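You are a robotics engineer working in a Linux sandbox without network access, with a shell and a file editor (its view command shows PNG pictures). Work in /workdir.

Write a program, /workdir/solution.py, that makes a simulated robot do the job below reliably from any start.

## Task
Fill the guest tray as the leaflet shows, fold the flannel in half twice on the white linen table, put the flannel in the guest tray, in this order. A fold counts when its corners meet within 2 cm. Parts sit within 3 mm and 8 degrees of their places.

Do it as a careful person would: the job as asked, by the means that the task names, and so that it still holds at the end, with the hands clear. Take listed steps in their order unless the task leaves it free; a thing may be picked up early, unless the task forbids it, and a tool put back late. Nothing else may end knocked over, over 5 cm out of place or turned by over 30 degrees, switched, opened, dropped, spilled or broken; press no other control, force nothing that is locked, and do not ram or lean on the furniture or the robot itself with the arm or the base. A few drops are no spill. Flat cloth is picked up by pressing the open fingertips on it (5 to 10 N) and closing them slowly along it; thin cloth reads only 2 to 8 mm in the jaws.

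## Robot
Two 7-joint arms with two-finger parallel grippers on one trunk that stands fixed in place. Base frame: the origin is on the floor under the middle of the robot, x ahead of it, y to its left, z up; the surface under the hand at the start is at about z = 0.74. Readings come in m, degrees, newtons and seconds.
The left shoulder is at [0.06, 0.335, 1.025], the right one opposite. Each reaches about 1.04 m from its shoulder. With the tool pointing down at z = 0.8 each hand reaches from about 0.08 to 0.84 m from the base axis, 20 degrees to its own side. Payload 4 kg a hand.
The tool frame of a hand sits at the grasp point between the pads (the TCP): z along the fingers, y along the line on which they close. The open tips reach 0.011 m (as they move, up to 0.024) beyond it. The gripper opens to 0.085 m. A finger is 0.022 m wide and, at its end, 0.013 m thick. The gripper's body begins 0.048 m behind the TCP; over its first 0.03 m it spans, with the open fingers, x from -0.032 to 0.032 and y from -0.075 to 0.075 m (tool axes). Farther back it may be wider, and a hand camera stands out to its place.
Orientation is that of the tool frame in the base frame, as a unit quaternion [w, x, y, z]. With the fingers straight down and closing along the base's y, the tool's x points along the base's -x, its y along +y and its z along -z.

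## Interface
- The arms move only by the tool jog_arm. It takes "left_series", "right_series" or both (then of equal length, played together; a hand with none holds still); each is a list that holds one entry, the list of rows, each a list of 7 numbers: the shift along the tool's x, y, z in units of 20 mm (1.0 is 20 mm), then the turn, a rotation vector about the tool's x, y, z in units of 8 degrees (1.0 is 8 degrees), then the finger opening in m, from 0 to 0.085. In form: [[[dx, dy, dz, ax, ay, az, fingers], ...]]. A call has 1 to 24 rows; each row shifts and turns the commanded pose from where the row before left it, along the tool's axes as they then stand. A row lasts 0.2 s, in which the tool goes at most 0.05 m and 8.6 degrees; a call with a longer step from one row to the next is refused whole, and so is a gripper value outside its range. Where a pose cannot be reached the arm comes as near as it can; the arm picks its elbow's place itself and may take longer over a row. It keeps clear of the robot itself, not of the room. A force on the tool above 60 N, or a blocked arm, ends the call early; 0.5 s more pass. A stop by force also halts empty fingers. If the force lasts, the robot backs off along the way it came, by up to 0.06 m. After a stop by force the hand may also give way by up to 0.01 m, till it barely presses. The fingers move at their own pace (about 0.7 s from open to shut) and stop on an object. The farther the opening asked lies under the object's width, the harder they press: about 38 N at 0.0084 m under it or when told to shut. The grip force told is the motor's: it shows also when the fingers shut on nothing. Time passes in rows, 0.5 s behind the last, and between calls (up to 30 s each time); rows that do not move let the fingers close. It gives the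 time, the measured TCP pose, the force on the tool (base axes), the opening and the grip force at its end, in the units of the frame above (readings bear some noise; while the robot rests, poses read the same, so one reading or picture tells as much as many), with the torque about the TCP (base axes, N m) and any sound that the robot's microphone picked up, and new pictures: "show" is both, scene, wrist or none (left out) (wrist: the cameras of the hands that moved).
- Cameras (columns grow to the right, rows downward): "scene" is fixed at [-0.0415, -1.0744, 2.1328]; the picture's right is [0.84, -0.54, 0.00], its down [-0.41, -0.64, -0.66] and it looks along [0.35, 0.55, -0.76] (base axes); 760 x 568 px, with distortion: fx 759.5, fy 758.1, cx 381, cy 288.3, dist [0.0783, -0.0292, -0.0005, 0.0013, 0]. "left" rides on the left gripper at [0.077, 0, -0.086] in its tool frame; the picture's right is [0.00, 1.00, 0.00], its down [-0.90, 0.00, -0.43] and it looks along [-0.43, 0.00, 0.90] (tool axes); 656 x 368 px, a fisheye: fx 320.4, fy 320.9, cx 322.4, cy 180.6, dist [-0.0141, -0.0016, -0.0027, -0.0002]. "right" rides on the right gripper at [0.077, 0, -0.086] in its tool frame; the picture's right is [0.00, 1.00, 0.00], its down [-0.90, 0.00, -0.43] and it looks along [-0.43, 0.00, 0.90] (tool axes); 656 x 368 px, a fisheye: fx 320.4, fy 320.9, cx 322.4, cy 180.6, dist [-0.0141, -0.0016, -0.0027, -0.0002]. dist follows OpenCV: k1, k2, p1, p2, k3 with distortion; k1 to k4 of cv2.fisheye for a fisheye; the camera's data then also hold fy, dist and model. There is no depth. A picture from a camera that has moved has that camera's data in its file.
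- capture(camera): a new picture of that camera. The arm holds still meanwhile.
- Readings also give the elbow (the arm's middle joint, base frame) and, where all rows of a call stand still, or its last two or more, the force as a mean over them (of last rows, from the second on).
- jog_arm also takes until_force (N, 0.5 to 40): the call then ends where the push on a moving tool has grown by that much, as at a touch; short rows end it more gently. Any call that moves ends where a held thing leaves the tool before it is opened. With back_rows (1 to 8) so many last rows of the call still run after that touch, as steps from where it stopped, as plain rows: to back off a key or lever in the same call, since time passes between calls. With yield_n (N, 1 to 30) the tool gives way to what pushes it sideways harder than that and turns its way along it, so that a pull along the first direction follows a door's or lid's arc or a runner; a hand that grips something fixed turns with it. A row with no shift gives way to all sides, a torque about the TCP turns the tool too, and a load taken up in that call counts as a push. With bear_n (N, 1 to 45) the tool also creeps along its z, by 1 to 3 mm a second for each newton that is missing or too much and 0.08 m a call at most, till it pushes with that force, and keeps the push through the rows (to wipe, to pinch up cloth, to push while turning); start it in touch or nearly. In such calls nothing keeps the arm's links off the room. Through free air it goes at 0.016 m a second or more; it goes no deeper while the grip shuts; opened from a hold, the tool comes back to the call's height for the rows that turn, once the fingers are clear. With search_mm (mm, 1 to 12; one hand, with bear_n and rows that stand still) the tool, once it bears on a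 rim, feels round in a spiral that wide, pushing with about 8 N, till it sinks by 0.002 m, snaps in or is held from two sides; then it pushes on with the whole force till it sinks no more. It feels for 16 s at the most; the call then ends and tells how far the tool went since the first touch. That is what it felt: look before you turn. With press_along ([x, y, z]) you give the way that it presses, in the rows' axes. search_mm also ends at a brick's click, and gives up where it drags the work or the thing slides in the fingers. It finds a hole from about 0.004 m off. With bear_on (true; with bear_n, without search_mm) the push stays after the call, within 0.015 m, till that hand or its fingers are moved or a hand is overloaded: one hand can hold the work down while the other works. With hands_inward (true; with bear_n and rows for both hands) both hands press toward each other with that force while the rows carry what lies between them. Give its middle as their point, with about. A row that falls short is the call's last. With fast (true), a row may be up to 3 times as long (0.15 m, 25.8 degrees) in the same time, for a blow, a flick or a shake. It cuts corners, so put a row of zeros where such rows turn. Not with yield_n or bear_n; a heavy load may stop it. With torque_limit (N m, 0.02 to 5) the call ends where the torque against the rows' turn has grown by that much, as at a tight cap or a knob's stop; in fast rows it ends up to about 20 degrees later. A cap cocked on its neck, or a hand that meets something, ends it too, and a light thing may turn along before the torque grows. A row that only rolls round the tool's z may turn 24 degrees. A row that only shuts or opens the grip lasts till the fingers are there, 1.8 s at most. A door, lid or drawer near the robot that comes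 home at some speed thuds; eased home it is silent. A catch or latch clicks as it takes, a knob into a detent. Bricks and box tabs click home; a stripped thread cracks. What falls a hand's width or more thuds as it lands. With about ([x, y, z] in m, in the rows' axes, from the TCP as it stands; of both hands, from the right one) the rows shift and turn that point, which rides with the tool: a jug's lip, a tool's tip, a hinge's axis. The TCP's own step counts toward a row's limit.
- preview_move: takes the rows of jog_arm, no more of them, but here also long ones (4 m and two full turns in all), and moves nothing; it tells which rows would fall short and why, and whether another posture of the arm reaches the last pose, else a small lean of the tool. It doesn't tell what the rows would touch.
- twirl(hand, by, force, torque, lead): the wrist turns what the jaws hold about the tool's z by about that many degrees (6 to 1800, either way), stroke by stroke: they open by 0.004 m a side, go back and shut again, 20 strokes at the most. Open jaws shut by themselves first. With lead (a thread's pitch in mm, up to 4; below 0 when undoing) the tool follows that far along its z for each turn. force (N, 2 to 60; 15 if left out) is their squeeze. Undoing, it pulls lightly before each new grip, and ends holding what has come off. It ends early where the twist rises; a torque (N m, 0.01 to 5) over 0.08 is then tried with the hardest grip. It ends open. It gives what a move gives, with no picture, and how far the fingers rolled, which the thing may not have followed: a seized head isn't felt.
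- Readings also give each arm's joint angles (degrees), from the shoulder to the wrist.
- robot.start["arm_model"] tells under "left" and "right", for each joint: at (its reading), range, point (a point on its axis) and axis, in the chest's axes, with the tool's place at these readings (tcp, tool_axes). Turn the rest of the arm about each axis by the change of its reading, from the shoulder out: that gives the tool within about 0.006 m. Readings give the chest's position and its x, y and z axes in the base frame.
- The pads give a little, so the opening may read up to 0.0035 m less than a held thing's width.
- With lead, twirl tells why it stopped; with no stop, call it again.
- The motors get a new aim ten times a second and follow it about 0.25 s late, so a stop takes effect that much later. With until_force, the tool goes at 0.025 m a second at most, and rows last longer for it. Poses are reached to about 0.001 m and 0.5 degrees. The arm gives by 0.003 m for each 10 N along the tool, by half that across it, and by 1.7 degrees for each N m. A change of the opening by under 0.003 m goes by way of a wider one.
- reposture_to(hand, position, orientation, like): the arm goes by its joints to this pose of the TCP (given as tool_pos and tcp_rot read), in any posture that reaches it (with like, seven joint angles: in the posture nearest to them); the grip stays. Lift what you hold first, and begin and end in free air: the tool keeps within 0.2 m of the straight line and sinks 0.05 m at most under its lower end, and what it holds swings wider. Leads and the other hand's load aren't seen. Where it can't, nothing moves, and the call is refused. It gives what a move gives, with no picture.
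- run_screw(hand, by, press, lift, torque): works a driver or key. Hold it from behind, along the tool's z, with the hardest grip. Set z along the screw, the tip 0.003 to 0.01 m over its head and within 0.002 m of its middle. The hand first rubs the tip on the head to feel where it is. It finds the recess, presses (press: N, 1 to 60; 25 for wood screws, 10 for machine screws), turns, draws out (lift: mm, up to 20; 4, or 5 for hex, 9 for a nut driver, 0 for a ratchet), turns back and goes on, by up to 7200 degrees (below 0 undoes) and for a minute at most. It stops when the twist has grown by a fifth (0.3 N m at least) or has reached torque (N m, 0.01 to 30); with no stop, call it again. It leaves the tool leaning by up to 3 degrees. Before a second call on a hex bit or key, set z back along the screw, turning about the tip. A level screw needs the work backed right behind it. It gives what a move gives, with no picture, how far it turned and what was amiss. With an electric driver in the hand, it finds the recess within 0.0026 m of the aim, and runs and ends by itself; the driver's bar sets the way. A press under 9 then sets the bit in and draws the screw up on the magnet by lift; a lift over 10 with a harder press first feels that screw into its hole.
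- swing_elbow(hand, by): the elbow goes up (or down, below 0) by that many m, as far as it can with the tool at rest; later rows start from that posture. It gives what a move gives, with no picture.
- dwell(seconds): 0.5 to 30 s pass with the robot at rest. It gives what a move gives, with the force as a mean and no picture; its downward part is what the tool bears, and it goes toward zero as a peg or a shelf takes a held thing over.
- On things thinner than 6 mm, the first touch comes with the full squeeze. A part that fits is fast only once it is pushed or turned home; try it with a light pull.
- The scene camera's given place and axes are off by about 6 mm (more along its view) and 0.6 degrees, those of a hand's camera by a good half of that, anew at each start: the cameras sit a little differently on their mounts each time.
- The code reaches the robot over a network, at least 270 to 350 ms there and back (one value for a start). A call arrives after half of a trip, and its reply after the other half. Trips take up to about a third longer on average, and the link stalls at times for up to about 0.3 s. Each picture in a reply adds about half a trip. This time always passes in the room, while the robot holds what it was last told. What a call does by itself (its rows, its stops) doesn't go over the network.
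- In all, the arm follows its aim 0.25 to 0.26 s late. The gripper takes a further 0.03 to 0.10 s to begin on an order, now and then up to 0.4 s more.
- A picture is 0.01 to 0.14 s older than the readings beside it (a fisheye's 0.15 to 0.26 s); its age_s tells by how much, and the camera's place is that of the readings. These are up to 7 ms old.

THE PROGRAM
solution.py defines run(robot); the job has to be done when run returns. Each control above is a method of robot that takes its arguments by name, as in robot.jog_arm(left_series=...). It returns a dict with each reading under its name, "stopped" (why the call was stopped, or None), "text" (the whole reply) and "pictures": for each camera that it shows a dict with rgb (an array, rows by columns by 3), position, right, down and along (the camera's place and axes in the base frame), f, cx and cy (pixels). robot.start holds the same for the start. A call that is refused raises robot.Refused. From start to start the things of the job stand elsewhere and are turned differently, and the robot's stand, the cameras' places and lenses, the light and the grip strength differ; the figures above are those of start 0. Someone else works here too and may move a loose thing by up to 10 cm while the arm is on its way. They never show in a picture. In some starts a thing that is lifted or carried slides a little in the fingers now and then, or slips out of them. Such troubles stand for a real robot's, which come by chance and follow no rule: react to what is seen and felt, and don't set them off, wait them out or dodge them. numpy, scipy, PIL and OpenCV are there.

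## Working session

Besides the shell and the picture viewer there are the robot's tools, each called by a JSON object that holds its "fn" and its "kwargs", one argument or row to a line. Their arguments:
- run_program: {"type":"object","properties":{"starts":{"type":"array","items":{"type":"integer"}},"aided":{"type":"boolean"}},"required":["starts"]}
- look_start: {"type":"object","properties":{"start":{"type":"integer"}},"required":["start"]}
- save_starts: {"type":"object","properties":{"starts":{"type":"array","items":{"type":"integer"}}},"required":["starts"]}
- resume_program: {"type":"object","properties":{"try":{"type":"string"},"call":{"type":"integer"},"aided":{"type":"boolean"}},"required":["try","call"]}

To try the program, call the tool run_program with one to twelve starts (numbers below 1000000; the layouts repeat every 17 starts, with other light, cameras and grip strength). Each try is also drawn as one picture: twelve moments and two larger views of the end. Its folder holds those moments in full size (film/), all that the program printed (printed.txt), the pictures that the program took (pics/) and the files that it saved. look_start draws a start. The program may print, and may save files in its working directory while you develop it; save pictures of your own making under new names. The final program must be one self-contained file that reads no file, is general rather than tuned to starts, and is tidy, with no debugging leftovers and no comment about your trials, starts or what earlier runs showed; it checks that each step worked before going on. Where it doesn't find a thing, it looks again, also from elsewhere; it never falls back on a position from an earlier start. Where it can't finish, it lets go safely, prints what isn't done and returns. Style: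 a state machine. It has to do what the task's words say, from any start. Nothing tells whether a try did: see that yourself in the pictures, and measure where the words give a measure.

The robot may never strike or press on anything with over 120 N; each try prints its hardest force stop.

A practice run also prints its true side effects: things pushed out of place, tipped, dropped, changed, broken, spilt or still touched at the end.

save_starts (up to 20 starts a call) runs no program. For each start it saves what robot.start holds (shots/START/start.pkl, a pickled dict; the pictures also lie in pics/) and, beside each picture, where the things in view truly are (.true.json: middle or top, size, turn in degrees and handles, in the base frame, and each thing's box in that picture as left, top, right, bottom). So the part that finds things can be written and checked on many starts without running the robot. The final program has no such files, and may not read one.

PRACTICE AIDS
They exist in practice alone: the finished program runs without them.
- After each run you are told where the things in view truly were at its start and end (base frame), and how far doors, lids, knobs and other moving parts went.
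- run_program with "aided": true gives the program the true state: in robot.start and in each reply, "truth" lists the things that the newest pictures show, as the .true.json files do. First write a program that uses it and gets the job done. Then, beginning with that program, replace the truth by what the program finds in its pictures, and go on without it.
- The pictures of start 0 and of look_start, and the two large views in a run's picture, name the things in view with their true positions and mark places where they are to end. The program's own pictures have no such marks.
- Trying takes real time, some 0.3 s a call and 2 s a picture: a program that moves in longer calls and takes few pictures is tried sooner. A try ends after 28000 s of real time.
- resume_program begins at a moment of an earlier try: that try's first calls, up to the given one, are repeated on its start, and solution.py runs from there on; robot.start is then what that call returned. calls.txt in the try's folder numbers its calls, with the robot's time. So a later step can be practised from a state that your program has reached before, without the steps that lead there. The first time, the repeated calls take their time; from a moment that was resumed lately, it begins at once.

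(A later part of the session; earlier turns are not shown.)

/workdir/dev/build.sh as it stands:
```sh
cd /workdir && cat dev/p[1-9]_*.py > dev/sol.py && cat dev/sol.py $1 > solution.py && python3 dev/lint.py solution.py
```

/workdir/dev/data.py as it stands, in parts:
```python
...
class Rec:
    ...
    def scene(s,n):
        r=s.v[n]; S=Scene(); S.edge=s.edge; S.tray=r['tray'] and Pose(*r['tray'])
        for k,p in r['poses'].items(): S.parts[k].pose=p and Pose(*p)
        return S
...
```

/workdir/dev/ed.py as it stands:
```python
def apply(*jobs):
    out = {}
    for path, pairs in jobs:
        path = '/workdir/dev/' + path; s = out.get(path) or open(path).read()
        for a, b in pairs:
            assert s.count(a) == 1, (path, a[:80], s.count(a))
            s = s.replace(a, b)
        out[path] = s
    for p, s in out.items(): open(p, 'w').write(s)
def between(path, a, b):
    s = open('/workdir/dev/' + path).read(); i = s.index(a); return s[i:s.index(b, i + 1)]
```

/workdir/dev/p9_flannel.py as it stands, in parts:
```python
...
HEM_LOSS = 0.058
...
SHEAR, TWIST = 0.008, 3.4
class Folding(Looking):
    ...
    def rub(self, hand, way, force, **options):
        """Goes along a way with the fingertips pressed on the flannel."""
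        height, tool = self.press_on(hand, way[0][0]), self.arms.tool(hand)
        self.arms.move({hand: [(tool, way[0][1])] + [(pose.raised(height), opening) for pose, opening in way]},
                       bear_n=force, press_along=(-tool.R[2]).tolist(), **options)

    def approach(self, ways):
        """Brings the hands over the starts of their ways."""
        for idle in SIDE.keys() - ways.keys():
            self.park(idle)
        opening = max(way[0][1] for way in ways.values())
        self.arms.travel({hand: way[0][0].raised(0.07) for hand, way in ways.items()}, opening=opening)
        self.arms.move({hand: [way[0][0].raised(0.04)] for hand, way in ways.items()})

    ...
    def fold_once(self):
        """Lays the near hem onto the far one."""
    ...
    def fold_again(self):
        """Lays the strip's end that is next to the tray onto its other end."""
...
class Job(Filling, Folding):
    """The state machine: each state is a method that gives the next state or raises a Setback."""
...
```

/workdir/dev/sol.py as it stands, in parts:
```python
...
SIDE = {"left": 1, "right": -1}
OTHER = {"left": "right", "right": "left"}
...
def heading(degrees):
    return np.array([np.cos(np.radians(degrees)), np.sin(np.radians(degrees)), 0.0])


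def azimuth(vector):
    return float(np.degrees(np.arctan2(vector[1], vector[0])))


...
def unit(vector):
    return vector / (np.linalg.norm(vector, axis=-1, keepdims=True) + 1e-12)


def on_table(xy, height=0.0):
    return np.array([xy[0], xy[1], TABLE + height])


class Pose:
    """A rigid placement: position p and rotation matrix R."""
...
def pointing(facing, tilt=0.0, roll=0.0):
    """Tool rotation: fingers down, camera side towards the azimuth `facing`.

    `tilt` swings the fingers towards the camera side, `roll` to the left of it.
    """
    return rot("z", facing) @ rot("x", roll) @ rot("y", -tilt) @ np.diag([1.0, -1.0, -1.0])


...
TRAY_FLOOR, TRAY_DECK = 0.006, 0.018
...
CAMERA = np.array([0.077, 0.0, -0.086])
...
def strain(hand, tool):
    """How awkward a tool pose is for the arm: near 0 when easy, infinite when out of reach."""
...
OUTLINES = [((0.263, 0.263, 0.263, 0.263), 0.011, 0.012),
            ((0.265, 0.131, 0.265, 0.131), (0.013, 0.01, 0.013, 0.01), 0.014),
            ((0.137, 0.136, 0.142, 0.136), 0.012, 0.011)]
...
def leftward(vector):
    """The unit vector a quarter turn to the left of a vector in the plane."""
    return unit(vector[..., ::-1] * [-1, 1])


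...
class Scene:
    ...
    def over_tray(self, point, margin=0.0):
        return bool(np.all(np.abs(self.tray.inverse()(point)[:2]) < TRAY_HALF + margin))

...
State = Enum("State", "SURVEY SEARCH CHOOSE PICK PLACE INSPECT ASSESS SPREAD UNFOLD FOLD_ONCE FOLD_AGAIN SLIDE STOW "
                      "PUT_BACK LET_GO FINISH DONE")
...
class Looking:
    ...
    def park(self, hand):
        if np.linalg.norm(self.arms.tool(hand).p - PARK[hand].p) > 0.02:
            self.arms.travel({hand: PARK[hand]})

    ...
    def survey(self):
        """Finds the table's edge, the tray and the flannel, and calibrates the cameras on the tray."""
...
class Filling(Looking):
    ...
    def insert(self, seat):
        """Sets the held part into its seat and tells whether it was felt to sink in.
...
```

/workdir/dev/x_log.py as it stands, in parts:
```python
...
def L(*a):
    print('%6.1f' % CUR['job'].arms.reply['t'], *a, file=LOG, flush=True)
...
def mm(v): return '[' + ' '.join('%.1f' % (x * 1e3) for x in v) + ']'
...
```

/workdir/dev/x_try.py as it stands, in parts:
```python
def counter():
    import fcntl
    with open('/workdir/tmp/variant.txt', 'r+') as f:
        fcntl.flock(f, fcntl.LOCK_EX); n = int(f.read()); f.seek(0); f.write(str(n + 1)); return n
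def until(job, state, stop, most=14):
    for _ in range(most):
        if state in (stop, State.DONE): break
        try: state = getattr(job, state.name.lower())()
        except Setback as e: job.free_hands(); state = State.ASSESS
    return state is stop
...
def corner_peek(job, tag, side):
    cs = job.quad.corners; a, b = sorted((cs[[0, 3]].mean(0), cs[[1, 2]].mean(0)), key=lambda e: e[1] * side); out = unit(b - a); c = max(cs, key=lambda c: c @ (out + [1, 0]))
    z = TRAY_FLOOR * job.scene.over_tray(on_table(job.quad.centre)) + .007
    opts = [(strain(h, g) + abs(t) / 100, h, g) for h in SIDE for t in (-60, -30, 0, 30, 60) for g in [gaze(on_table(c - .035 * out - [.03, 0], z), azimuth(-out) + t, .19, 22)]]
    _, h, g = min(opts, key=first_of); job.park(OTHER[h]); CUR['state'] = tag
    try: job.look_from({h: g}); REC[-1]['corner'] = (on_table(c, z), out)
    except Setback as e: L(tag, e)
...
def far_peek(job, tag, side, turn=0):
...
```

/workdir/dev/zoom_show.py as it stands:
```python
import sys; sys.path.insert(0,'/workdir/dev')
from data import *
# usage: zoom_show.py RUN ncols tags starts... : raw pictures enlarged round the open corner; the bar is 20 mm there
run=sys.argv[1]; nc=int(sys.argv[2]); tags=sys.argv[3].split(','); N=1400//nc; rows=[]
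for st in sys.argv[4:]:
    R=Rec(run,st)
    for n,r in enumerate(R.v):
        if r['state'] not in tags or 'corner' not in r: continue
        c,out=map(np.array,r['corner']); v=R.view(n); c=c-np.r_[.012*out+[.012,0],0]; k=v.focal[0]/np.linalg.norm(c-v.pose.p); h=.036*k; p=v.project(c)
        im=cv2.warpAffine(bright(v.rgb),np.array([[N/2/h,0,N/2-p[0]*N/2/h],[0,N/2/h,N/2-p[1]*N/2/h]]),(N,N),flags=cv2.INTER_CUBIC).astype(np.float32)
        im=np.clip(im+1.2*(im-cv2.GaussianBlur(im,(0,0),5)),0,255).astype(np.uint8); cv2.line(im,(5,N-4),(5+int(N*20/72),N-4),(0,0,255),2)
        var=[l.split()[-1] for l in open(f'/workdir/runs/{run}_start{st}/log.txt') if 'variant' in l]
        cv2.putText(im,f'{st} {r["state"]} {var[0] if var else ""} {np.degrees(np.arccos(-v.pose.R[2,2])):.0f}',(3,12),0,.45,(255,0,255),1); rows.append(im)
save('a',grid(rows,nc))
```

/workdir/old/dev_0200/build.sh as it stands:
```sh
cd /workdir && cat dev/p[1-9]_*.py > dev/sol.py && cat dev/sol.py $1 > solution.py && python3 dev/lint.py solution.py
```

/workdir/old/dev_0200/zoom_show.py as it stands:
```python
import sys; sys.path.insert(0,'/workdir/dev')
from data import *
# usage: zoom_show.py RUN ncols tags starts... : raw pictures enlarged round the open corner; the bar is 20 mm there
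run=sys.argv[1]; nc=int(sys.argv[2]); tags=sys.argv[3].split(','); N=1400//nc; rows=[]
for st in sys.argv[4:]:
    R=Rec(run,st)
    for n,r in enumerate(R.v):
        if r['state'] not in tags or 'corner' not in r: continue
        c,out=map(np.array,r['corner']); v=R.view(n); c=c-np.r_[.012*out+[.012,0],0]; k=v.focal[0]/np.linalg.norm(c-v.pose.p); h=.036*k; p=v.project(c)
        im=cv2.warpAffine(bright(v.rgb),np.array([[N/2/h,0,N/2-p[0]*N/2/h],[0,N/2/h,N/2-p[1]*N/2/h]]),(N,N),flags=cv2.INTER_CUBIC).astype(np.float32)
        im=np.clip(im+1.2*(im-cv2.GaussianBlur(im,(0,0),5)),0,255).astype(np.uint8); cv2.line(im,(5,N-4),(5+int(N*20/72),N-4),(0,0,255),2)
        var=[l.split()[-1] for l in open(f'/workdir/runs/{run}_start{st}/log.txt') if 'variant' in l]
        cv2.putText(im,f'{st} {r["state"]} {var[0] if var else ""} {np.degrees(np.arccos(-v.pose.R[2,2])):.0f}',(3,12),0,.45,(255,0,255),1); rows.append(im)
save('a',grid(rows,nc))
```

View /workdir/tmp/a.png

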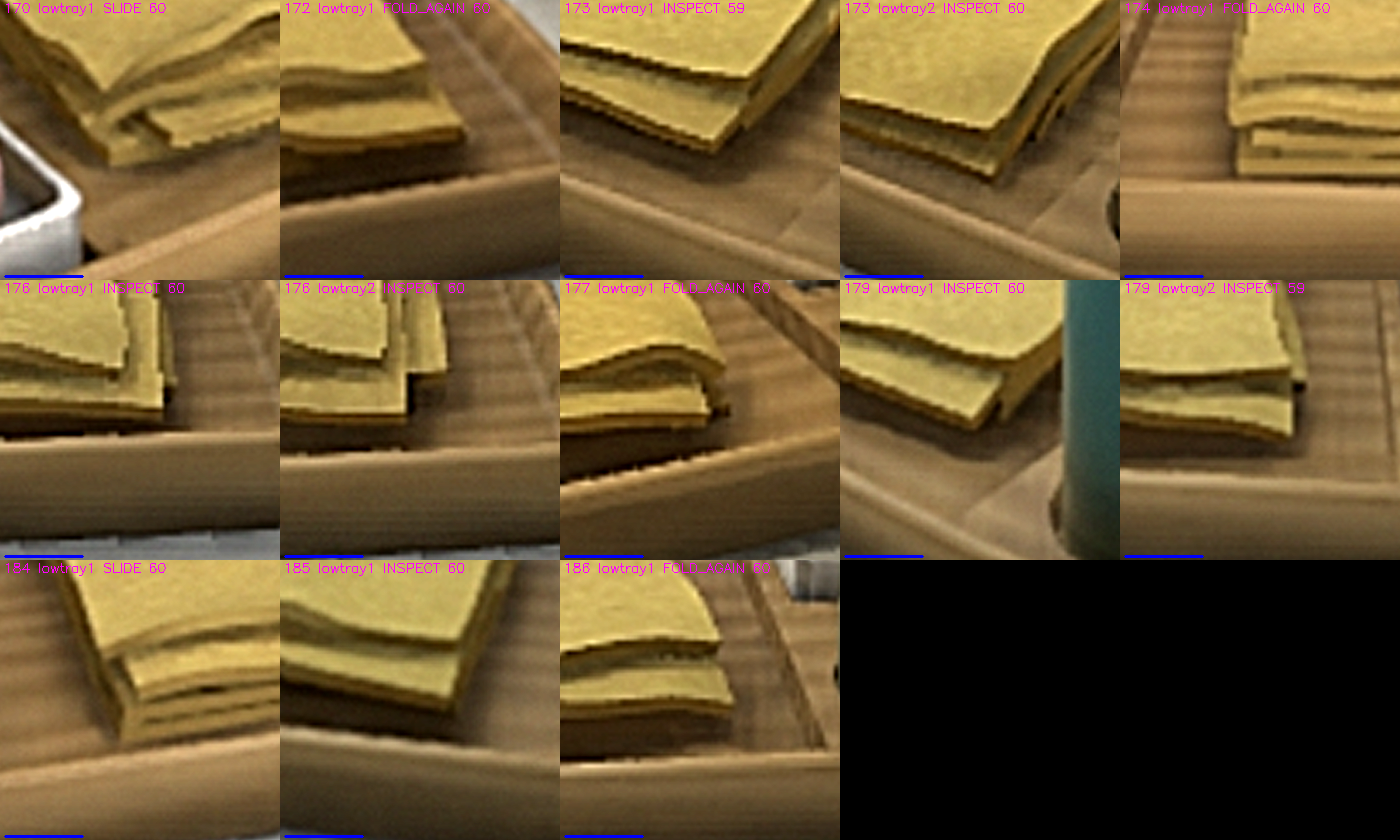

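```bash
cd /workdir
cat > tmp/e.py <<'E'
import sys; sys.path.insert(0,'dev')
from ed import *
apply(('p9_flannel.py',[
("inward = azimuth(ahead) + side * TWIST","inward = azimuth(ahead)"),
("SHEAR, TWIST = 0.008, 3.4","SHEAR = 0.008"),
("""        for hand, way in ways.items():
            self.rub(hand, way, force, still=3)
""","""        for hand in sorted(ways, key=lambda hand: -SIDE[hand] * self.side()):
            self.rub(hand, ways[hand], force, still=3)
"""),
('''along its way."""
        self.approach(ways)''','''along its way, the outer hand first."""
        self.approach(ways)'''),
("""        side = np.sign(self.quad.centre[1] - self.scene.tray.p[1])
        way = (far_left + far_right - near_left - near_right) / 2 - HEM_LOSS * ahead + side * SHEAR * leftward(ahead)""",
"""        way = (far_left + far_right - near_left - near_right) / 2 - HEM_LOSS * ahead + self.side() * SHEAR * leftward(ahead)"""),
("""    def assess(self):""",'''    def side(self):
        """1 if the flannel lies to the left of the tray, -1 if to its right."""
        return np.sign(self.quad.centre[1] - self.scene.tray.p[1])

    def assess(self):'''),
("key=lambda end: abs(end[1] - self.scene.tray.p[1]))","key=lambda end: self.side() * end[1])"),
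]),('x_try.py',[
(between('x_try.py','def far_peek','    opts = [(strain(h, pose(want'),'''def far_peek(job, tag, side, turn=0):
    cs = job.quad.corners; a, b = sorted((cs[[0, 3]].mean(0), cs[[1, 2]].mean(0)), key=lambda e: e[1] * side); out = unit(b - a); c = max(cs, key=lambda c: c @ (out + [1, 0]))
    z = TRAY_FLOOR * job.scene.over_tray(on_table(job.quad.centre)); far = -side * leftward(out)
    def pose(f):
        R = pointing(f, 0); return Pose(on_table(c - .008 * out - .005 * far + .125 * heading(f)[:2], .135 + z) - R @ CAMERA, R)
    want = azimuth(far) + turn * side
'''),("range(-45, 46, 15)]\n    p, h, g = min(opts, key=first_of); job.park(OTHER[h]); CUR['state'] = tag\n    try:\n        if np.isfinite(p):\n","range(-30, 31, 10)]\n    p, h, g = min(opts, key=first_of); job.park(OTHER[h]); CUR['state'] = tag\n    try:\n        if np.isfinite(p):\n"),
("(on_table(c, .007), out); job.arms.follow","(on_table(c, .007 + z), out); job.arms.follow")]))
E
python3 tmp/e.py; cat > tmp/exp.py <<'E'
_site = Job.work_site
Job.side = lambda self: CUR['side']
Job.work_site = lambda self: _site(self) + .06 * (CUR['side'] < 0)
def dev_run(job):
    n = counter(); side = CUR['side'] = [1, -1][n % 2]; L('variant', 'S%d' % side)
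    job.survey()
    if not until(job, State.ASSESS, State.FOLD_ONCE, 8): return
    job.fold_once(); job.assess(); corner_peek(job, 'out1', side); corner_peek(job, 'in1', -side)
    job.fold_again(); s = job.assess(); corner_peek(job, 'table', side); far_peek(job, 'far', side, 25)
    OUTLINES[2] = (OUTLINES[2][0], .03, .03)
    if side > 0 and until(job, State.ASSESS, State.INSPECT, 8): corner_peek(job, 'tray', 1); far_peek(job, 'fartray', side, 25)
E
echo 0 > tmp/variant.txt; sh dev/build.sh "dev/x_log.py dev/x_try.py tmp/exp.py"; python3 -c "
print([n for n in range(213,270) if n%17 in (0,4,5,8,10,11,12,14)])"
```

```text
[214, 215, 216, 218, 221, 225, 226, 229, 231, 232, 233, 235, 238, 242, 243, 246, 248, 249, 250, 252, 255, 259, 260, 263, 265, 266, 267, 269]
```

{"fn": "run_program", "kwargs": {
  "starts": [214,215,216,218,221,225,226,229,231,232,233,235],
  "aided": true
}}

```text
start 214: the program ran to its end; ended at 287 s after 81 calls; force stops 0; side effects: none; picture: runs/061_start214/film.png
truly, at the start (base frame, m): guest tray middle [0.61, -0.04, 0.754], turned -89.0 degrees; guest soap dish middle [0.522, -0.211, 0.753], turned 70.0 degrees; guest soap middle [0.509, -0.37, 0.751], turned -166.0 degrees; rinsing tumbler middle [0.867, -0.32, 0.783], turned -167.0 degrees; cotton pad jar middle [0.567, -0.453, 0.763], turned -130.0 degrees; jar lid middle [0.689, -0.235, 0.755], turned -103.0 degrees; small shampoo bottle middle [0.772, -0.32, 0.78], turned 60.0 degrees; small conditioner bottle middle [0.581, -0.354, 0.78], turned 81.0 degrees; small lotion bottle middle [0.764, -0.406, 0.78], turned -88.0 degrees; flannel middle [0.645, 0.327, 0.756]; white linen table top [0.735, 0.1, 0.74], turned 90.0 degrees; guest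 tray top [0.529, -0.042, 0.746], turned -89.0 degrees
truly, at the end (base frame, m): guest tray middle [0.61, -0.04, 0.754], turned -89.0 degrees; guest soap dish middle [0.522, -0.211, 0.753], turned 70.0 degrees; guest soap middle [0.509, -0.37, 0.751], turned -166.0 degrees; rinsing tumbler middle [0.867, -0.32, 0.783], turned -167.0 degrees; cotton pad jar middle [0.567, -0.453, 0.763], turned -130.0 degrees; jar lid middle [0.689, -0.235, 0.755], turned -103.0 degrees; small shampoo bottle middle [0.772, -0.32, 0.78], turned 60.0 degrees; small conditioner bottle middle [0.581, -0.354, 0.78], turned 81.0 degrees; small lotion bottle middle [0.764, -0.406, 0.78], turned -88.0 degrees; flannel middle [0.53, -0.049, 0.759]; white linen table top [0.735, 0.1, 0.74], turned 90.0 degrees; guest tray top [0.529, -0.042, 0.746], turned -89.0 degrees; guest tray leaflet middle [0.942, 0.031, 0.873], turned -99.0 degrees

start 215: the program ran to its end; ended at 260 s after 70 calls; force stops 0; side effects: none; picture: runs/061_start215/film.png
truly, at the start (base frame, m): guest tray middle [0.601, -0.127, 0.754], turned 86.0 degrees; guest soap dish middle [0.485, -0.381, 0.753], turned -88.0 degrees; guest soap middle [0.536, -0.505, 0.751], turned -166.0 degrees; rinsing tumbler middle [0.736, -0.518, 0.783], turned -176.0 degrees; cotton pad jar middle [0.683, -0.379, 0.763], turned -163.0 degrees; jar lid middle [0.631, -0.511, 0.755], turned 3.0 degrees; small shampoo bottle middle [0.426, -0.59, 0.78], turned 120.0 degrees; small conditioner bottle middle [0.564, -0.391, 0.78], turned -174.0 degrees; small lotion bottle middle [0.471, -0.463, 0.78], turned 19.0 degrees; flannel middle [0.568, 0.195, 0.756]; white linen table top [0.735, -0.05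, 0.74], turned 90.0 degrees; guest tray top [0.682, -0.133, 0.746], turned 86.0 degrees
truly, at the end (base frame, m): guest tray middle [0.601, -0.127, 0.754], turned 86.0 degrees; guest soap dish middle [0.485, -0.381, 0.753], turned -88.0 degrees; guest soap middle [0.536, -0.505, 0.751], turned -166.0 degrees; rinsing tumbler middle [0.736, -0.518, 0.783], turned -176.0 degrees; cotton pad jar middle [0.683, -0.379, 0.763], turned -163.0 degrees; jar lid middle [0.631, -0.511, 0.755], turned 3.0 degrees; small shampoo bottle middle [0.426, -0.59, 0.78], turned 120.0 degrees; small conditioner bottle middle [0.564, -0.391, 0.78], turned -174.0 degrees; small lotion bottle middle [0.471, -0.463, 0.78], turned 19.0 degrees; flannel middle [0.679, -0.142, 0.759]; white linen table top [0.735, -0.05, 0.74], turned 90.0 degrees; guest tray top [0.682, -0.133, 0.746], turned 86.0 degrees; guest tray leaflet middle [0.911, -0.112, 0.873], turned -91.0 degrees

start 216: the program ran to its end; ended at 240 s after 66 calls; force stops 0; side effects: none; picture: runs/061_start216/film.png
truly, at the start (base frame, m): guest tray middle [0.568, -0.06, 0.754], turned -103.0 degrees; guest soap dish middle [0.398, -0.266, 0.753], turned -120.0 degrees; guest soap middle [0.602, -0.375, 0.751], turned -165.0 degrees; rinsing tumbler middle [0.758, -0.337, 0.783], turned 121.0 degrees; cotton pad jar middle [0.669, -0.453, 0.763], turned 61.0 degrees; jar lid middle [0.521, -0.305, 0.755], turned 18.0 degrees; small shampoo bottle middle [0.382, -0.377, 0.78], turned 162.0 degrees; small conditioner bottle middle [0.594, -0.232, 0.78], turned -31.0 degrees; small lotion bottle middle [0.631, -0.302, 0.78], turned -94.0 degrees; flannel middle [0.569, 0.277,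 0.757]; white linen table top [0.685, 0.05, 0.74], turned 90.0 degrees; guest tray top [0.489, -0.043, 0.746], turned -103.0 degrees; guest tray leaflet middle [0.908, -0.036, 0.873], turned -88.0 degrees
truly, at the end (base frame, m): guest tray middle [0.568, -0.06, 0.754], turned -103.0 degrees; guest soap dish middle [0.398, -0.266, 0.753], turned -120.0 degrees; guest soap middle [0.602, -0.375, 0.751], turned -165.0 degrees; rinsing tumbler middle [0.758, -0.337, 0.783], turned 121.0 degrees; cotton pad jar middle [0.669, -0.453, 0.763], turned 61.0 degrees; jar lid middle [0.521, -0.305, 0.755], turned 18.0 degrees; small shampoo bottle middle [0.382, -0.377, 0.78], turned 162.0 degrees; small conditioner bottle middle [0.594, -0.232, 0.78], turned -31.0 degrees; small lotion bottle middle [0.631, -0.302, 0.78], turned -94.0 degrees; flannel middle [0.608, 0.254, 0.752]; white linen table top [0.685, 0.05, 0.74], turned 90.0 degrees; guest tray top [0.489, -0.043, 0.746], turned -103.0 degrees; guest tray leaflet middle [0.908, -0.036, 0.873], turned -88.0 degrees

start 218: the program ran to its end; ended at 291 s after 85 calls; force stops 0; side effects: none; picture: runs/061_start218/film.png
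truly, at the start (base frame, m): guest tray middle [0.588, -0.033, 0.754], turned -90.0 degrees; guest soap dish middle [0.39, -0.198, 0.753], turned -8.0 degrees; guest soap middle [0.428, -0.448, 0.751], turned -154.0 degrees; rinsing tumbler middle [0.63, -0.338, 0.783], turned -85.0 degrees; cotton pad jar middle [0.748, -0.402, 0.763], turned 24.0 degrees; jar lid middle [0.48, -0.204, 0.755], turned -6.0 degrees; small shampoo bottle middle [0.627, -0.259, 0.78], turned 81.0 degrees; small conditioner bottle middle [0.528, -0.364, 0.78], turned 97.0 degrees; small lotion bottle middle [0.412, -0.337, 0.78], turned -82.0 degrees; flannel middle [0.63, 0.277, 0.755]; white linen table top [0.685, 0.05, 0.74], turned 90.0 degrees; guest tray top [0.507, -0.034, 0.746], turned -90.0 degrees
truly, at the end (base frame, m): guest tray middle [0.588, -0.033, 0.754], turned -90.0 degrees; guest soap dish middle [0.39, -0.198, 0.753], turned -8.0 degrees; guest soap middle [0.428, -0.448, 0.751], turned -154.0 degrees; rinsing tumbler middle [0.63, -0.338, 0.783], turned -85.0 degrees; cotton pad jar middle [0.748, -0.402, 0.763], turned 24.0 degrees; jar lid middle [0.48, -0.204, 0.755], turned -6.0 degrees; small shampoo bottle middle [0.627, -0.259, 0.78], turned 81.0 degrees; small conditioner bottle middle [0.528, -0.364, 0.78], turned 97.0 degrees; small lotion bottle middle [0.412, -0.337, 0.78], turned -82.0 degrees; flannel middle [0.505, -0.045, 0.758]; white linen table top [0.685, 0.05, 0.74], turned 90.0 degrees; guest tray top [0.507, -0.034, 0.746], turned -90.0 degrees; guest tray leaflet middle [0.911, 0.155, 0.873], turned -91.0 degrees

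start 221: the program ran to its end; ended at 200 s after 54 calls; force stops 0; side effects: none; picture: runs/061_start221/film.png
truly, at the start (base frame, m): guest tray middle [0.603, -0.04, 0.754], turned -72.0 degrees; guest soap dish middle [0.427, -0.256, 0.753], turned -95.0 degrees; guest soap middle [0.385, -0.364, 0.751], turned -47.0 degrees; rinsing tumbler middle [0.707, -0.283, 0.783], turned -47.0 degrees; cotton pad jar middle [0.825, -0.258, 0.763], turned 97.0 degrees; jar lid middle [0.529, -0.511, 0.755], turned -13.0 degrees; small shampoo bottle middle [0.563, -0.402, 0.78], turned -155.0 degrees; small conditioner bottle middle [0.698, -0.464, 0.78], turned 71.0 degrees; small lotion bottle middle [0.456, -0.4, 0.78], turned 4.0 degrees; flannel middle [0.632, 0.219, 0.758]; white linen table top [0.685, 0.05, 0.74], turned 90.0 degrees; guest tray top [0.527, -0.066, 0.746], turned -72.0 degrees; guest tray leaflet middle [0.929, 0.05, 0.873], turned -90.0 degrees
truly, at the end (base frame, m): guest tray middle [0.603, -0.04, 0.754], turned -72.0 degrees; guest soap dish middle [0.427, -0.256, 0.753], turned -95.0 degrees; guest soap middle [0.385, -0.364, 0.751], turned -47.0 degrees; rinsing tumbler middle [0.707, -0.283, 0.783], turned -47.0 degrees; jar lid middle [0.529, -0.511, 0.755], turned -13.0 degrees; small shampoo bottle middle [0.563, -0.402, 0.78], turned -155.0 degrees; small conditioner bottle middle [0.698, -0.464, 0.78], turned 71.0 degrees; small lotion bottle middle [0.456, -0.4, 0.78], turned 4.0 degrees; flannel middle [0.62, 0.272, 0.753]; white linen table top [0.685, 0.05, 0.74], turned 90.0 degrees; guest tray top [0.527, -0.066, 0.746], turned -72.0 degrees; guest tray leaflet middle [0.929, 0.05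, 0.873], turned -90.0 degrees

start 225: the program ran to its end; ended at 190 s after 51 calls; force stops 0; side effects: none; picture: runs/061_start225/film.png
truly, at the start (base frame, m): guest tray middle [0.714, -0.116, 0.754], turned -78.0 degrees; guest soap dish middle [0.639, -0.347, 0.753], turned -90.0 degrees; guest soap middle [0.591, -0.477, 0.751], turned 9.0 degrees; rinsing tumbler middle [0.775, -0.464, 0.783], turned 20.0 degrees; cotton pad jar middle [0.554, -0.359, 0.763], turned 18.0 degrees; jar lid middle [0.79, -0.34, 0.755], turned -149.0 degrees; small shampoo bottle middle [0.48, -0.493, 0.78], turned 140.0 degrees; small conditioner bottle middle [0.686, -0.477, 0.78], turned 81.0 degrees; small lotion bottle middle [0.619, -0.568, 0.78], turned 48.0 degrees; flannel middle [0.611, 0.119, 0.755]; white linen table top [0.785, -0.05, 0.74], turned 90.0 degrees; guest tray top [0.635, -0.133, 0.746], turned -78.0 degrees
truly, at the end (base frame, m): guest tray middle [0.714, -0.116, 0.754], turned -78.0 degrees; guest soap dish middle [0.639, -0.347, 0.753], turned -90.0 degrees; guest soap middle [0.591, -0.477, 0.751], turned 9.0 degrees; rinsing tumbler middle [0.775, -0.464, 0.783], turned 20.0 degrees; cotton pad jar middle [0.554, -0.359, 0.763], turned 18.0 degrees; jar lid middle [0.79, -0.34, 0.755], turned -149.0 degrees; small shampoo bottle middle [0.48, -0.493, 0.78], turned 140.0 degrees; small conditioner bottle middle [0.686, -0.477, 0.78], turned 81.0 degrees; small lotion bottle middle [0.619, -0.568, 0.78], turned 48.0 degrees; flannel middle [0.704, 0.185, 0.753]; white linen table top [0.785, -0.05, 0.74], turned 90.0 degrees; guest tray top [0.635, -0.133, 0.746], turned -78.0 degrees

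start 226: the program ran to its end; ended at 314 s after 89 calls; force stops 0; side effects: none; picture: runs/061_start226/film.png
truly, at the start (base frame, m): guest tray middle [0.614, -0.087, 0.754], turned 75.0 degrees; guest soap dish middle [0.475, -0.342, 0.753], turned -18.0 degrees; guest soap middle [0.603, -0.548, 0.751], turned -155.0 degrees; rinsing tumbler middle [0.92, -0.328, 0.783], turned -111.0 degrees; cotton pad jar middle [0.573, -0.343, 0.763], turned 11.0 degrees; jar lid middle [0.741, -0.427, 0.755], turned -160.0 degrees; small shampoo bottle middle [0.798, -0.354, 0.78], turned -140.0 degrees; small conditioner bottle middle [0.645, -0.363, 0.78], turned 55.0 degrees; small lotion bottle middle [0.583, -0.422, 0.78], turned 169.0 degrees; flannel middle [0.592, 0.209, 0.755]; white linen table top [0.735, 0.0, 0.74], turned 90.0 degrees; guest tray top [0.692, -0.108, 0.746], turned 75.0 degrees
truly, at the end (base frame, m): guest tray middle [0.614, -0.087, 0.754], turned 75.0 degrees; guest soap dish middle [0.475, -0.342, 0.753], turned -18.0 degrees; guest soap middle [0.603, -0.548, 0.751], turned -155.0 degrees; rinsing tumbler middle [0.92, -0.328, 0.783], turned -111.0 degrees; cotton pad jar middle [0.573, -0.343, 0.763], turned 11.0 degrees; jar lid middle [0.741, -0.427, 0.755], turned -160.0 degrees; small shampoo bottle middle [0.798, -0.354, 0.78], turned -140.0 degrees; small conditioner bottle middle [0.645, -0.363, 0.78], turned 55.0 degrees; small lotion bottle middle [0.583, -0.422, 0.78], turned 169.0 degrees; flannel middle [0.687, -0.124, 0.759]; white linen table top [0.735, 0.0, 0.74], turned 90.0 degrees; guest tray top [0.692, -0.108, 0.746], turned 75.0 degrees; guest tray leaflet middle [0.949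, 0.046, 0.873], turned -95.0 degrees

start 229: the program ran to its end; ended at 199 s after 54 calls; force stops 0; side effects: none; picture: runs/061_start229/film.png
truly, at the start (base frame, m): guest tray middle [0.605, -0.124, 0.754], turned -72.0 degrees; guest soap dish middle [0.546, -0.336, 0.753], turned -160.0 degrees; guest soap middle [0.424, -0.413, 0.751], turned -66.0 degrees; rinsing tumbler middle [0.533, -0.446, 0.783], turned 99.0 degrees; cotton pad jar middle [0.413, -0.558, 0.763], turned 98.0 degrees; jar lid middle [0.834, -0.325, 0.755], turned -29.0 degrees; small shampoo bottle middle [0.353, -0.473, 0.78], turned 103.0 degrees; small conditioner bottle middle [0.667, -0.425, 0.78], turned 94.0 degrees; small lotion bottle middle [0.4, -0.347, 0.78], turned -89.0 degrees; flannel middle [0.503, 0.083, 0.757]; white linen table top [0.685, -0.05, 0.74], turned 90.0 degrees; guest tray top [0.528, -0.149, 0.746], turned -72.0 degrees; guest tray leaflet middle [0.928, -0.029, 0.873], turned -90.0 degrees
truly, at the end (base frame, m): guest tray middle [0.605, -0.124, 0.754], turned -72.0 degrees; guest soap dish middle [0.546, -0.336, 0.753], turned -160.0 degrees; guest soap middle [0.424, -0.413, 0.751], turned -66.0 degrees; rinsing tumbler middle [0.533, -0.446, 0.783], turned 99.0 degrees; cotton pad jar middle [0.413, -0.558, 0.763], turned 98.0 degrees; jar lid middle [0.834, -0.325, 0.755], turned -29.0 degrees; small shampoo bottle middle [0.353, -0.473, 0.78], turned 103.0 degrees; small conditioner bottle middle [0.667, -0.425, 0.78], turned 94.0 degrees; small lotion bottle middle [0.4, -0.347, 0.78], turned -89.0 degrees; flannel middle [0.59, 0.196, 0.753]; white linen table top [0.685, -0.05, 0.74], turned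 90.0 degrees; guest tray top [0.528, -0.149, 0.746], turned -72.0 degrees; guest tray leaflet middle [0.928, -0.029, 0.873], turned -90.0 degrees

start 231: the program ran to its end; ended at 193 s after 53 calls; force stops 0; side effects: none; picture: runs/061_start231/film.png
truly, at the start (base frame, m): guest tray middle [0.61, -0.04, 0.754], turned -89.0 degrees; guest soap dish middle [0.522, -0.211, 0.753], turned 70.0 degrees; guest soap middle [0.509, -0.37, 0.751], turned -166.0 degrees; rinsing tumbler middle [0.867, -0.32, 0.783], turned -167.0 degrees; cotton pad jar middle [0.567, -0.453, 0.763], turned -130.0 degrees; jar lid middle [0.689, -0.235, 0.755], turned -103.0 degrees; small shampoo bottle middle [0.772, -0.32, 0.78], turned 60.0 degrees; small conditioner bottle middle [0.581, -0.354, 0.78], turned 81.0 degrees; small lotion bottle middle [0.764, -0.406, 0.78], turned -88.0 degrees; flannel middle [0.645, 0.327, 0.756]; white linen table top [0.735, 0.1, 0.74], turned 90.0 degrees; guest tray top [0.529, -0.042, 0.746], turned -89.0 degrees
truly, at the end (base frame, m): guest tray middle [0.61, -0.04, 0.754], turned -89.0 degrees; guest soap dish middle [0.522, -0.211, 0.753], turned 70.0 degrees; guest soap middle [0.509, -0.37, 0.751], turned -166.0 degrees; rinsing tumbler middle [0.867, -0.32, 0.783], turned -167.0 degrees; cotton pad jar middle [0.567, -0.453, 0.763], turned -130.0 degrees; jar lid middle [0.689, -0.235, 0.755], turned -103.0 degrees; small shampoo bottle middle [0.772, -0.32, 0.78], turned 60.0 degrees; small conditioner bottle middle [0.581, -0.354, 0.78], turned 81.0 degrees; small lotion bottle middle [0.764, -0.406, 0.78], turned -88.0 degrees; flannel middle [0.632, 0.247, 0.753]; white linen table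 top [0.735, 0.1, 0.74], turned 90.0 degrees; guest tray top [0.529, -0.042, 0.746], turned -89.0 degrees; guest tray leaflet middle [0.942, 0.031, 0.873], turned -99.0 degrees

start 232: the program ran to its end; ended at 281 s after 77 calls; force stops 0; side effects: none; picture: runs/061_start232/film.png
truly, at the start (base frame, m): guest tray middle [0.601, -0.127, 0.754], turned 86.0 degrees; guest soap dish middle [0.485, -0.381, 0.753], turned -88.0 degrees; guest soap middle [0.536, -0.505, 0.751], turned -166.0 degrees; rinsing tumbler middle [0.736, -0.518, 0.783], turned -176.0 degrees; cotton pad jar middle [0.683, -0.379, 0.763], turned -163.0 degrees; jar lid middle [0.631, -0.511, 0.755], turned 3.0 degrees; small shampoo bottle middle [0.426, -0.59, 0.78], turned 120.0 degrees; small conditioner bottle middle [0.564, -0.391, 0.78], turned -174.0 degrees; small lotion bottle middle [0.471, -0.463, 0.78], turned 19.0 degrees; flannel middle [0.568, 0.195, 0.756]; white linen table top [0.735, -0.05, 0.74], turned 90.0 degrees; guest tray top [0.682, -0.133, 0.746], turned 86.0 degrees
truly, at the end (base frame, m): guest tray middle [0.601, -0.127, 0.754], turned 86.0 degrees; guest soap dish middle [0.485, -0.381, 0.753], turned -88.0 degrees; guest soap middle [0.536, -0.505, 0.751], turned -166.0 degrees; rinsing tumbler middle [0.736, -0.518, 0.783], turned -176.0 degrees; cotton pad jar middle [0.683, -0.379, 0.763], turned -163.0 degrees; jar lid middle [0.631, -0.511, 0.755], turned 3.0 degrees; small shampoo bottle middle [0.426, -0.59, 0.78], turned 120.0 degrees; small conditioner bottle middle [0.564, -0.391, 0.78], turned -174.0 degrees; small lotion bottle middle [0.471, -0.463, 0.78], turned 19.0 degrees; flannel middle [0.679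, -0.139, 0.758]; white linen table top [0.735, -0.05, 0.74], turned 90.0 degrees; guest tray top [0.682, -0.133, 0.746], turned 86.0 degrees; guest tray leaflet middle [0.911, -0.112, 0.873], turned -91.0 degrees

start 233: the program ran to its end; ended at 309 s after 90 calls; force stops 0; side effects: none; picture: runs/061_start233/film.png
truly, at the start (base frame, m): guest tray middle [0.568, -0.06, 0.754], turned -103.0 degrees; guest soap dish middle [0.398, -0.266, 0.753], turned -120.0 degrees; guest soap middle [0.602, -0.375, 0.751], turned -165.0 degrees; rinsing tumbler middle [0.758, -0.337, 0.783], turned 121.0 degrees; cotton pad jar middle [0.669, -0.453, 0.763], turned 61.0 degrees; jar lid middle [0.521, -0.305, 0.755], turned 18.0 degrees; small shampoo bottle middle [0.382, -0.377, 0.78], turned 162.0 degrees; small conditioner bottle middle [0.594, -0.232, 0.78], turned -31.0 degrees; small lotion bottle middle [0.631, -0.302, 0.78], turned -94.0 degrees; flannel middle [0.569, 0.277, 0.757]; white linen table top [0.685, 0.05, 0.74], turned 90.0 degrees; guest tray top [0.489, -0.043, 0.746], turned -103.0 degrees
truly, at the end (base frame, m): guest tray middle [0.568, -0.06, 0.754], turned -103.0 degrees; guest soap dish middle [0.398, -0.266, 0.753], turned -120.0 degrees; guest soap middle [0.602, -0.375, 0.751], turned -165.0 degrees; rinsing tumbler middle [0.758, -0.337, 0.783], turned 121.0 degrees; cotton pad jar middle [0.669, -0.453, 0.763], turned 61.0 degrees; jar lid middle [0.521, -0.305, 0.755], turned 18.0 degrees; small shampoo bottle middle [0.382, -0.377, 0.78], turned 162.0 degrees; small conditioner bottle middle [0.594, -0.232, 0.78], turned -31.0 degrees; small lotion bottle middle [0.631, -0.302, 0.78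], turned -94.0 degrees; flannel middle [0.486, -0.052, 0.758]; white linen table top [0.685, 0.05, 0.74], turned 90.0 degrees; guest tray top [0.489, -0.043, 0.746], turned -103.0 degrees; guest tray leaflet middle [0.908, -0.036, 0.873], turned -88.0 degrees

start 235: the program ran to its end; ended at 229 s after 67 calls; force stops 0; side effects: none; picture: runs/061_start235/film.png
truly, at the start (base frame, m): guest tray middle [0.588, -0.034, 0.754], turned -90.0 degrees; guest soap dish middle [0.39, -0.199, 0.753], turned -8.0 degrees; guest soap middle [0.428, -0.448, 0.751], turned -154.0 degrees; rinsing tumbler middle [0.63, -0.339, 0.783], turned -85.0 degrees; cotton pad jar middle [0.748, -0.403, 0.763], turned 24.0 degrees; jar lid middle [0.48, -0.204, 0.755], turned -6.0 degrees; small shampoo bottle middle [0.626, -0.259, 0.78], turned 81.0 degrees; small conditioner bottle middle [0.528, -0.364, 0.78], turned 97.0 degrees; small lotion bottle middle [0.411, -0.337, 0.78], turned -82.0 degrees; flannel middle [0.63, 0.277, 0.755]; white linen table top [0.685, 0.05, 0.74], turned 90.0 degrees; guest tray top [0.507, -0.034, 0.746], turned -90.0 degrees
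truly, at the end (base frame, m): guest tray middle [0.588, -0.034, 0.754], turned -90.0 degrees; guest soap dish middle [0.39, -0.199, 0.753], turned -8.0 degrees; guest soap middle [0.428, -0.448, 0.751], turned -154.0 degrees; rinsing tumbler middle [0.63, -0.339, 0.783], turned -85.0 degrees; cotton pad jar middle [0.748, -0.403, 0.763], turned 24.0 degrees; jar lid middle [0.48, -0.204, 0.755], turned -6.0 degrees; small shampoo bottle middle [0.626, -0.259, 0.78], turned 81.0 degrees; small conditioner bottle middle [0.528, -0.364, 0.78], turned 97.0 degrees; small lotion bottle middle [0.411, -0.337, 0.78], turned -82.0 degrees; flannel middle [0.601, 0.223, 0.753]; white linen table top [0.685, 0.05, 0.74], turned 90.0 degrees; guest tray top [0.507, -0.034, 0.746], turned -90.0 degrees; guest tray leaflet middle [0.911, 0.155, 0.873], turned -91.0 degrees
```

```bash
cd /workdir; cat > dev/order.sh <<'E'
cd /workdir; for d in runs/$1_start*; do echo "${d##*start} $(grep -h variant $d/log.txt | awk '{print $3}')"; done | sort -k2 | awk '{print $1}' | tr '\n' ' '
E
S=$(sh dev/order.sh 061); for s in $S; do echo $s $(grep -h " quad [12]" runs/061_start$s/log.txt | sed -n '1p;2p;$p' | sed 's/.*\] \[/[/; s/yaw.*ragged/r/; s/area 0...//'); done; python3 dev/peek_show.py 061 6 out1,in1,table $S; cp tmp/a.png tmp/b.png; python3 dev/zoom_show.py 061 5 far,fartray $S
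```

```text
216 [266.6 130.8 269.7 134.4] r 7.8 FOLD_AGAIN [132.1 133.1 144.7 135.6] r 4.6 SLIDE [132.1 133.1 144.7 135.6] r 4.6 SLIDE
221 [268.8 131.6 265.5 133.9] r 3.1 FOLD_AGAIN [143.9 134.4 151.2 132.8] r 5.0 SLIDE [143.9 134.4 151.2 132.8] r 5.0 SLIDE
225 [267.2 131.8 264.9 133.3] r 3.3 FOLD_AGAIN [135.5 134.9 146.8 135.2] r 3.1 SLIDE [135.5 134.9 146.8 135.2] r 3.1 SLIDE
229 [266.2 128.6 267.3 136.1] r 6.0 FOLD_AGAIN [141.3 132.6 149.1 136.8] r 4.4 SLIDE [141.3 132.6 149.1 136.8] r 4.4 SLIDE
231 [265.6 132.8 268.6 134.2] r 6.1 FOLD_AGAIN [137.0 134.6 148.3 140.2] r 8.4 SLIDE [137.0 134.6 148.3 140.2] r 8.4 SLIDE
235 [267.4 133.0 262.5 134.5] r 7.2 FOLD_AGAIN [145.3 126.1 151.5 139.6] r 12.4 UNFOLD [145.3 126.1 151.5 139.6] r 12.4 UNFOLD
214 [261.0 136.0 274.4 129.8] r 19.8 UNFOLD [133.5 132.2 145.2 144.6] r 8.9 SLIDE [136.0 135.7 147.8 148.0] r 9.8 INSPECT
215 [268.8 135.5 259.2 128.8] r 6.8 FOLD_AGAIN [133.0 133.6 138.2 135.4] r 3.2 SLIDE [136.7 136.1 136.2 138.3] r 7.0 INSPECT
218 [268.8 135.8 259.5 128.6] r 9.3 FOLD_AGAIN [131.9 133.5 145.2 135.2] r 3.7 SLIDE [133.3 131.3 147.7 141.2] r 4.3 INSPECT
226 [264.5 135.1 273.3 132.7] r 10.5 FOLD_AGAIN [140.6 137.9 147.9 131.7] r 3.3 SLIDE [140.7 138.4 151.9 137.3] r 4.0 INSPECT
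232 [268.3 136.2 264.4 129.0] r 8.6 FOLD_AGAIN [132.0 133.5 140.4 135.5] r 3.6 SLIDE [133.6 131.2 136.7 140.1] r 7.0 INSPECT
233 [266.7 135.4 268.9 128.2] r 7.6 FOLD_AGAIN [131.2 132.9 148.0 135.4] r 3.4 SLIDE [134.9 133.4 148.7 138.4] r 2.7 INSPECT
```

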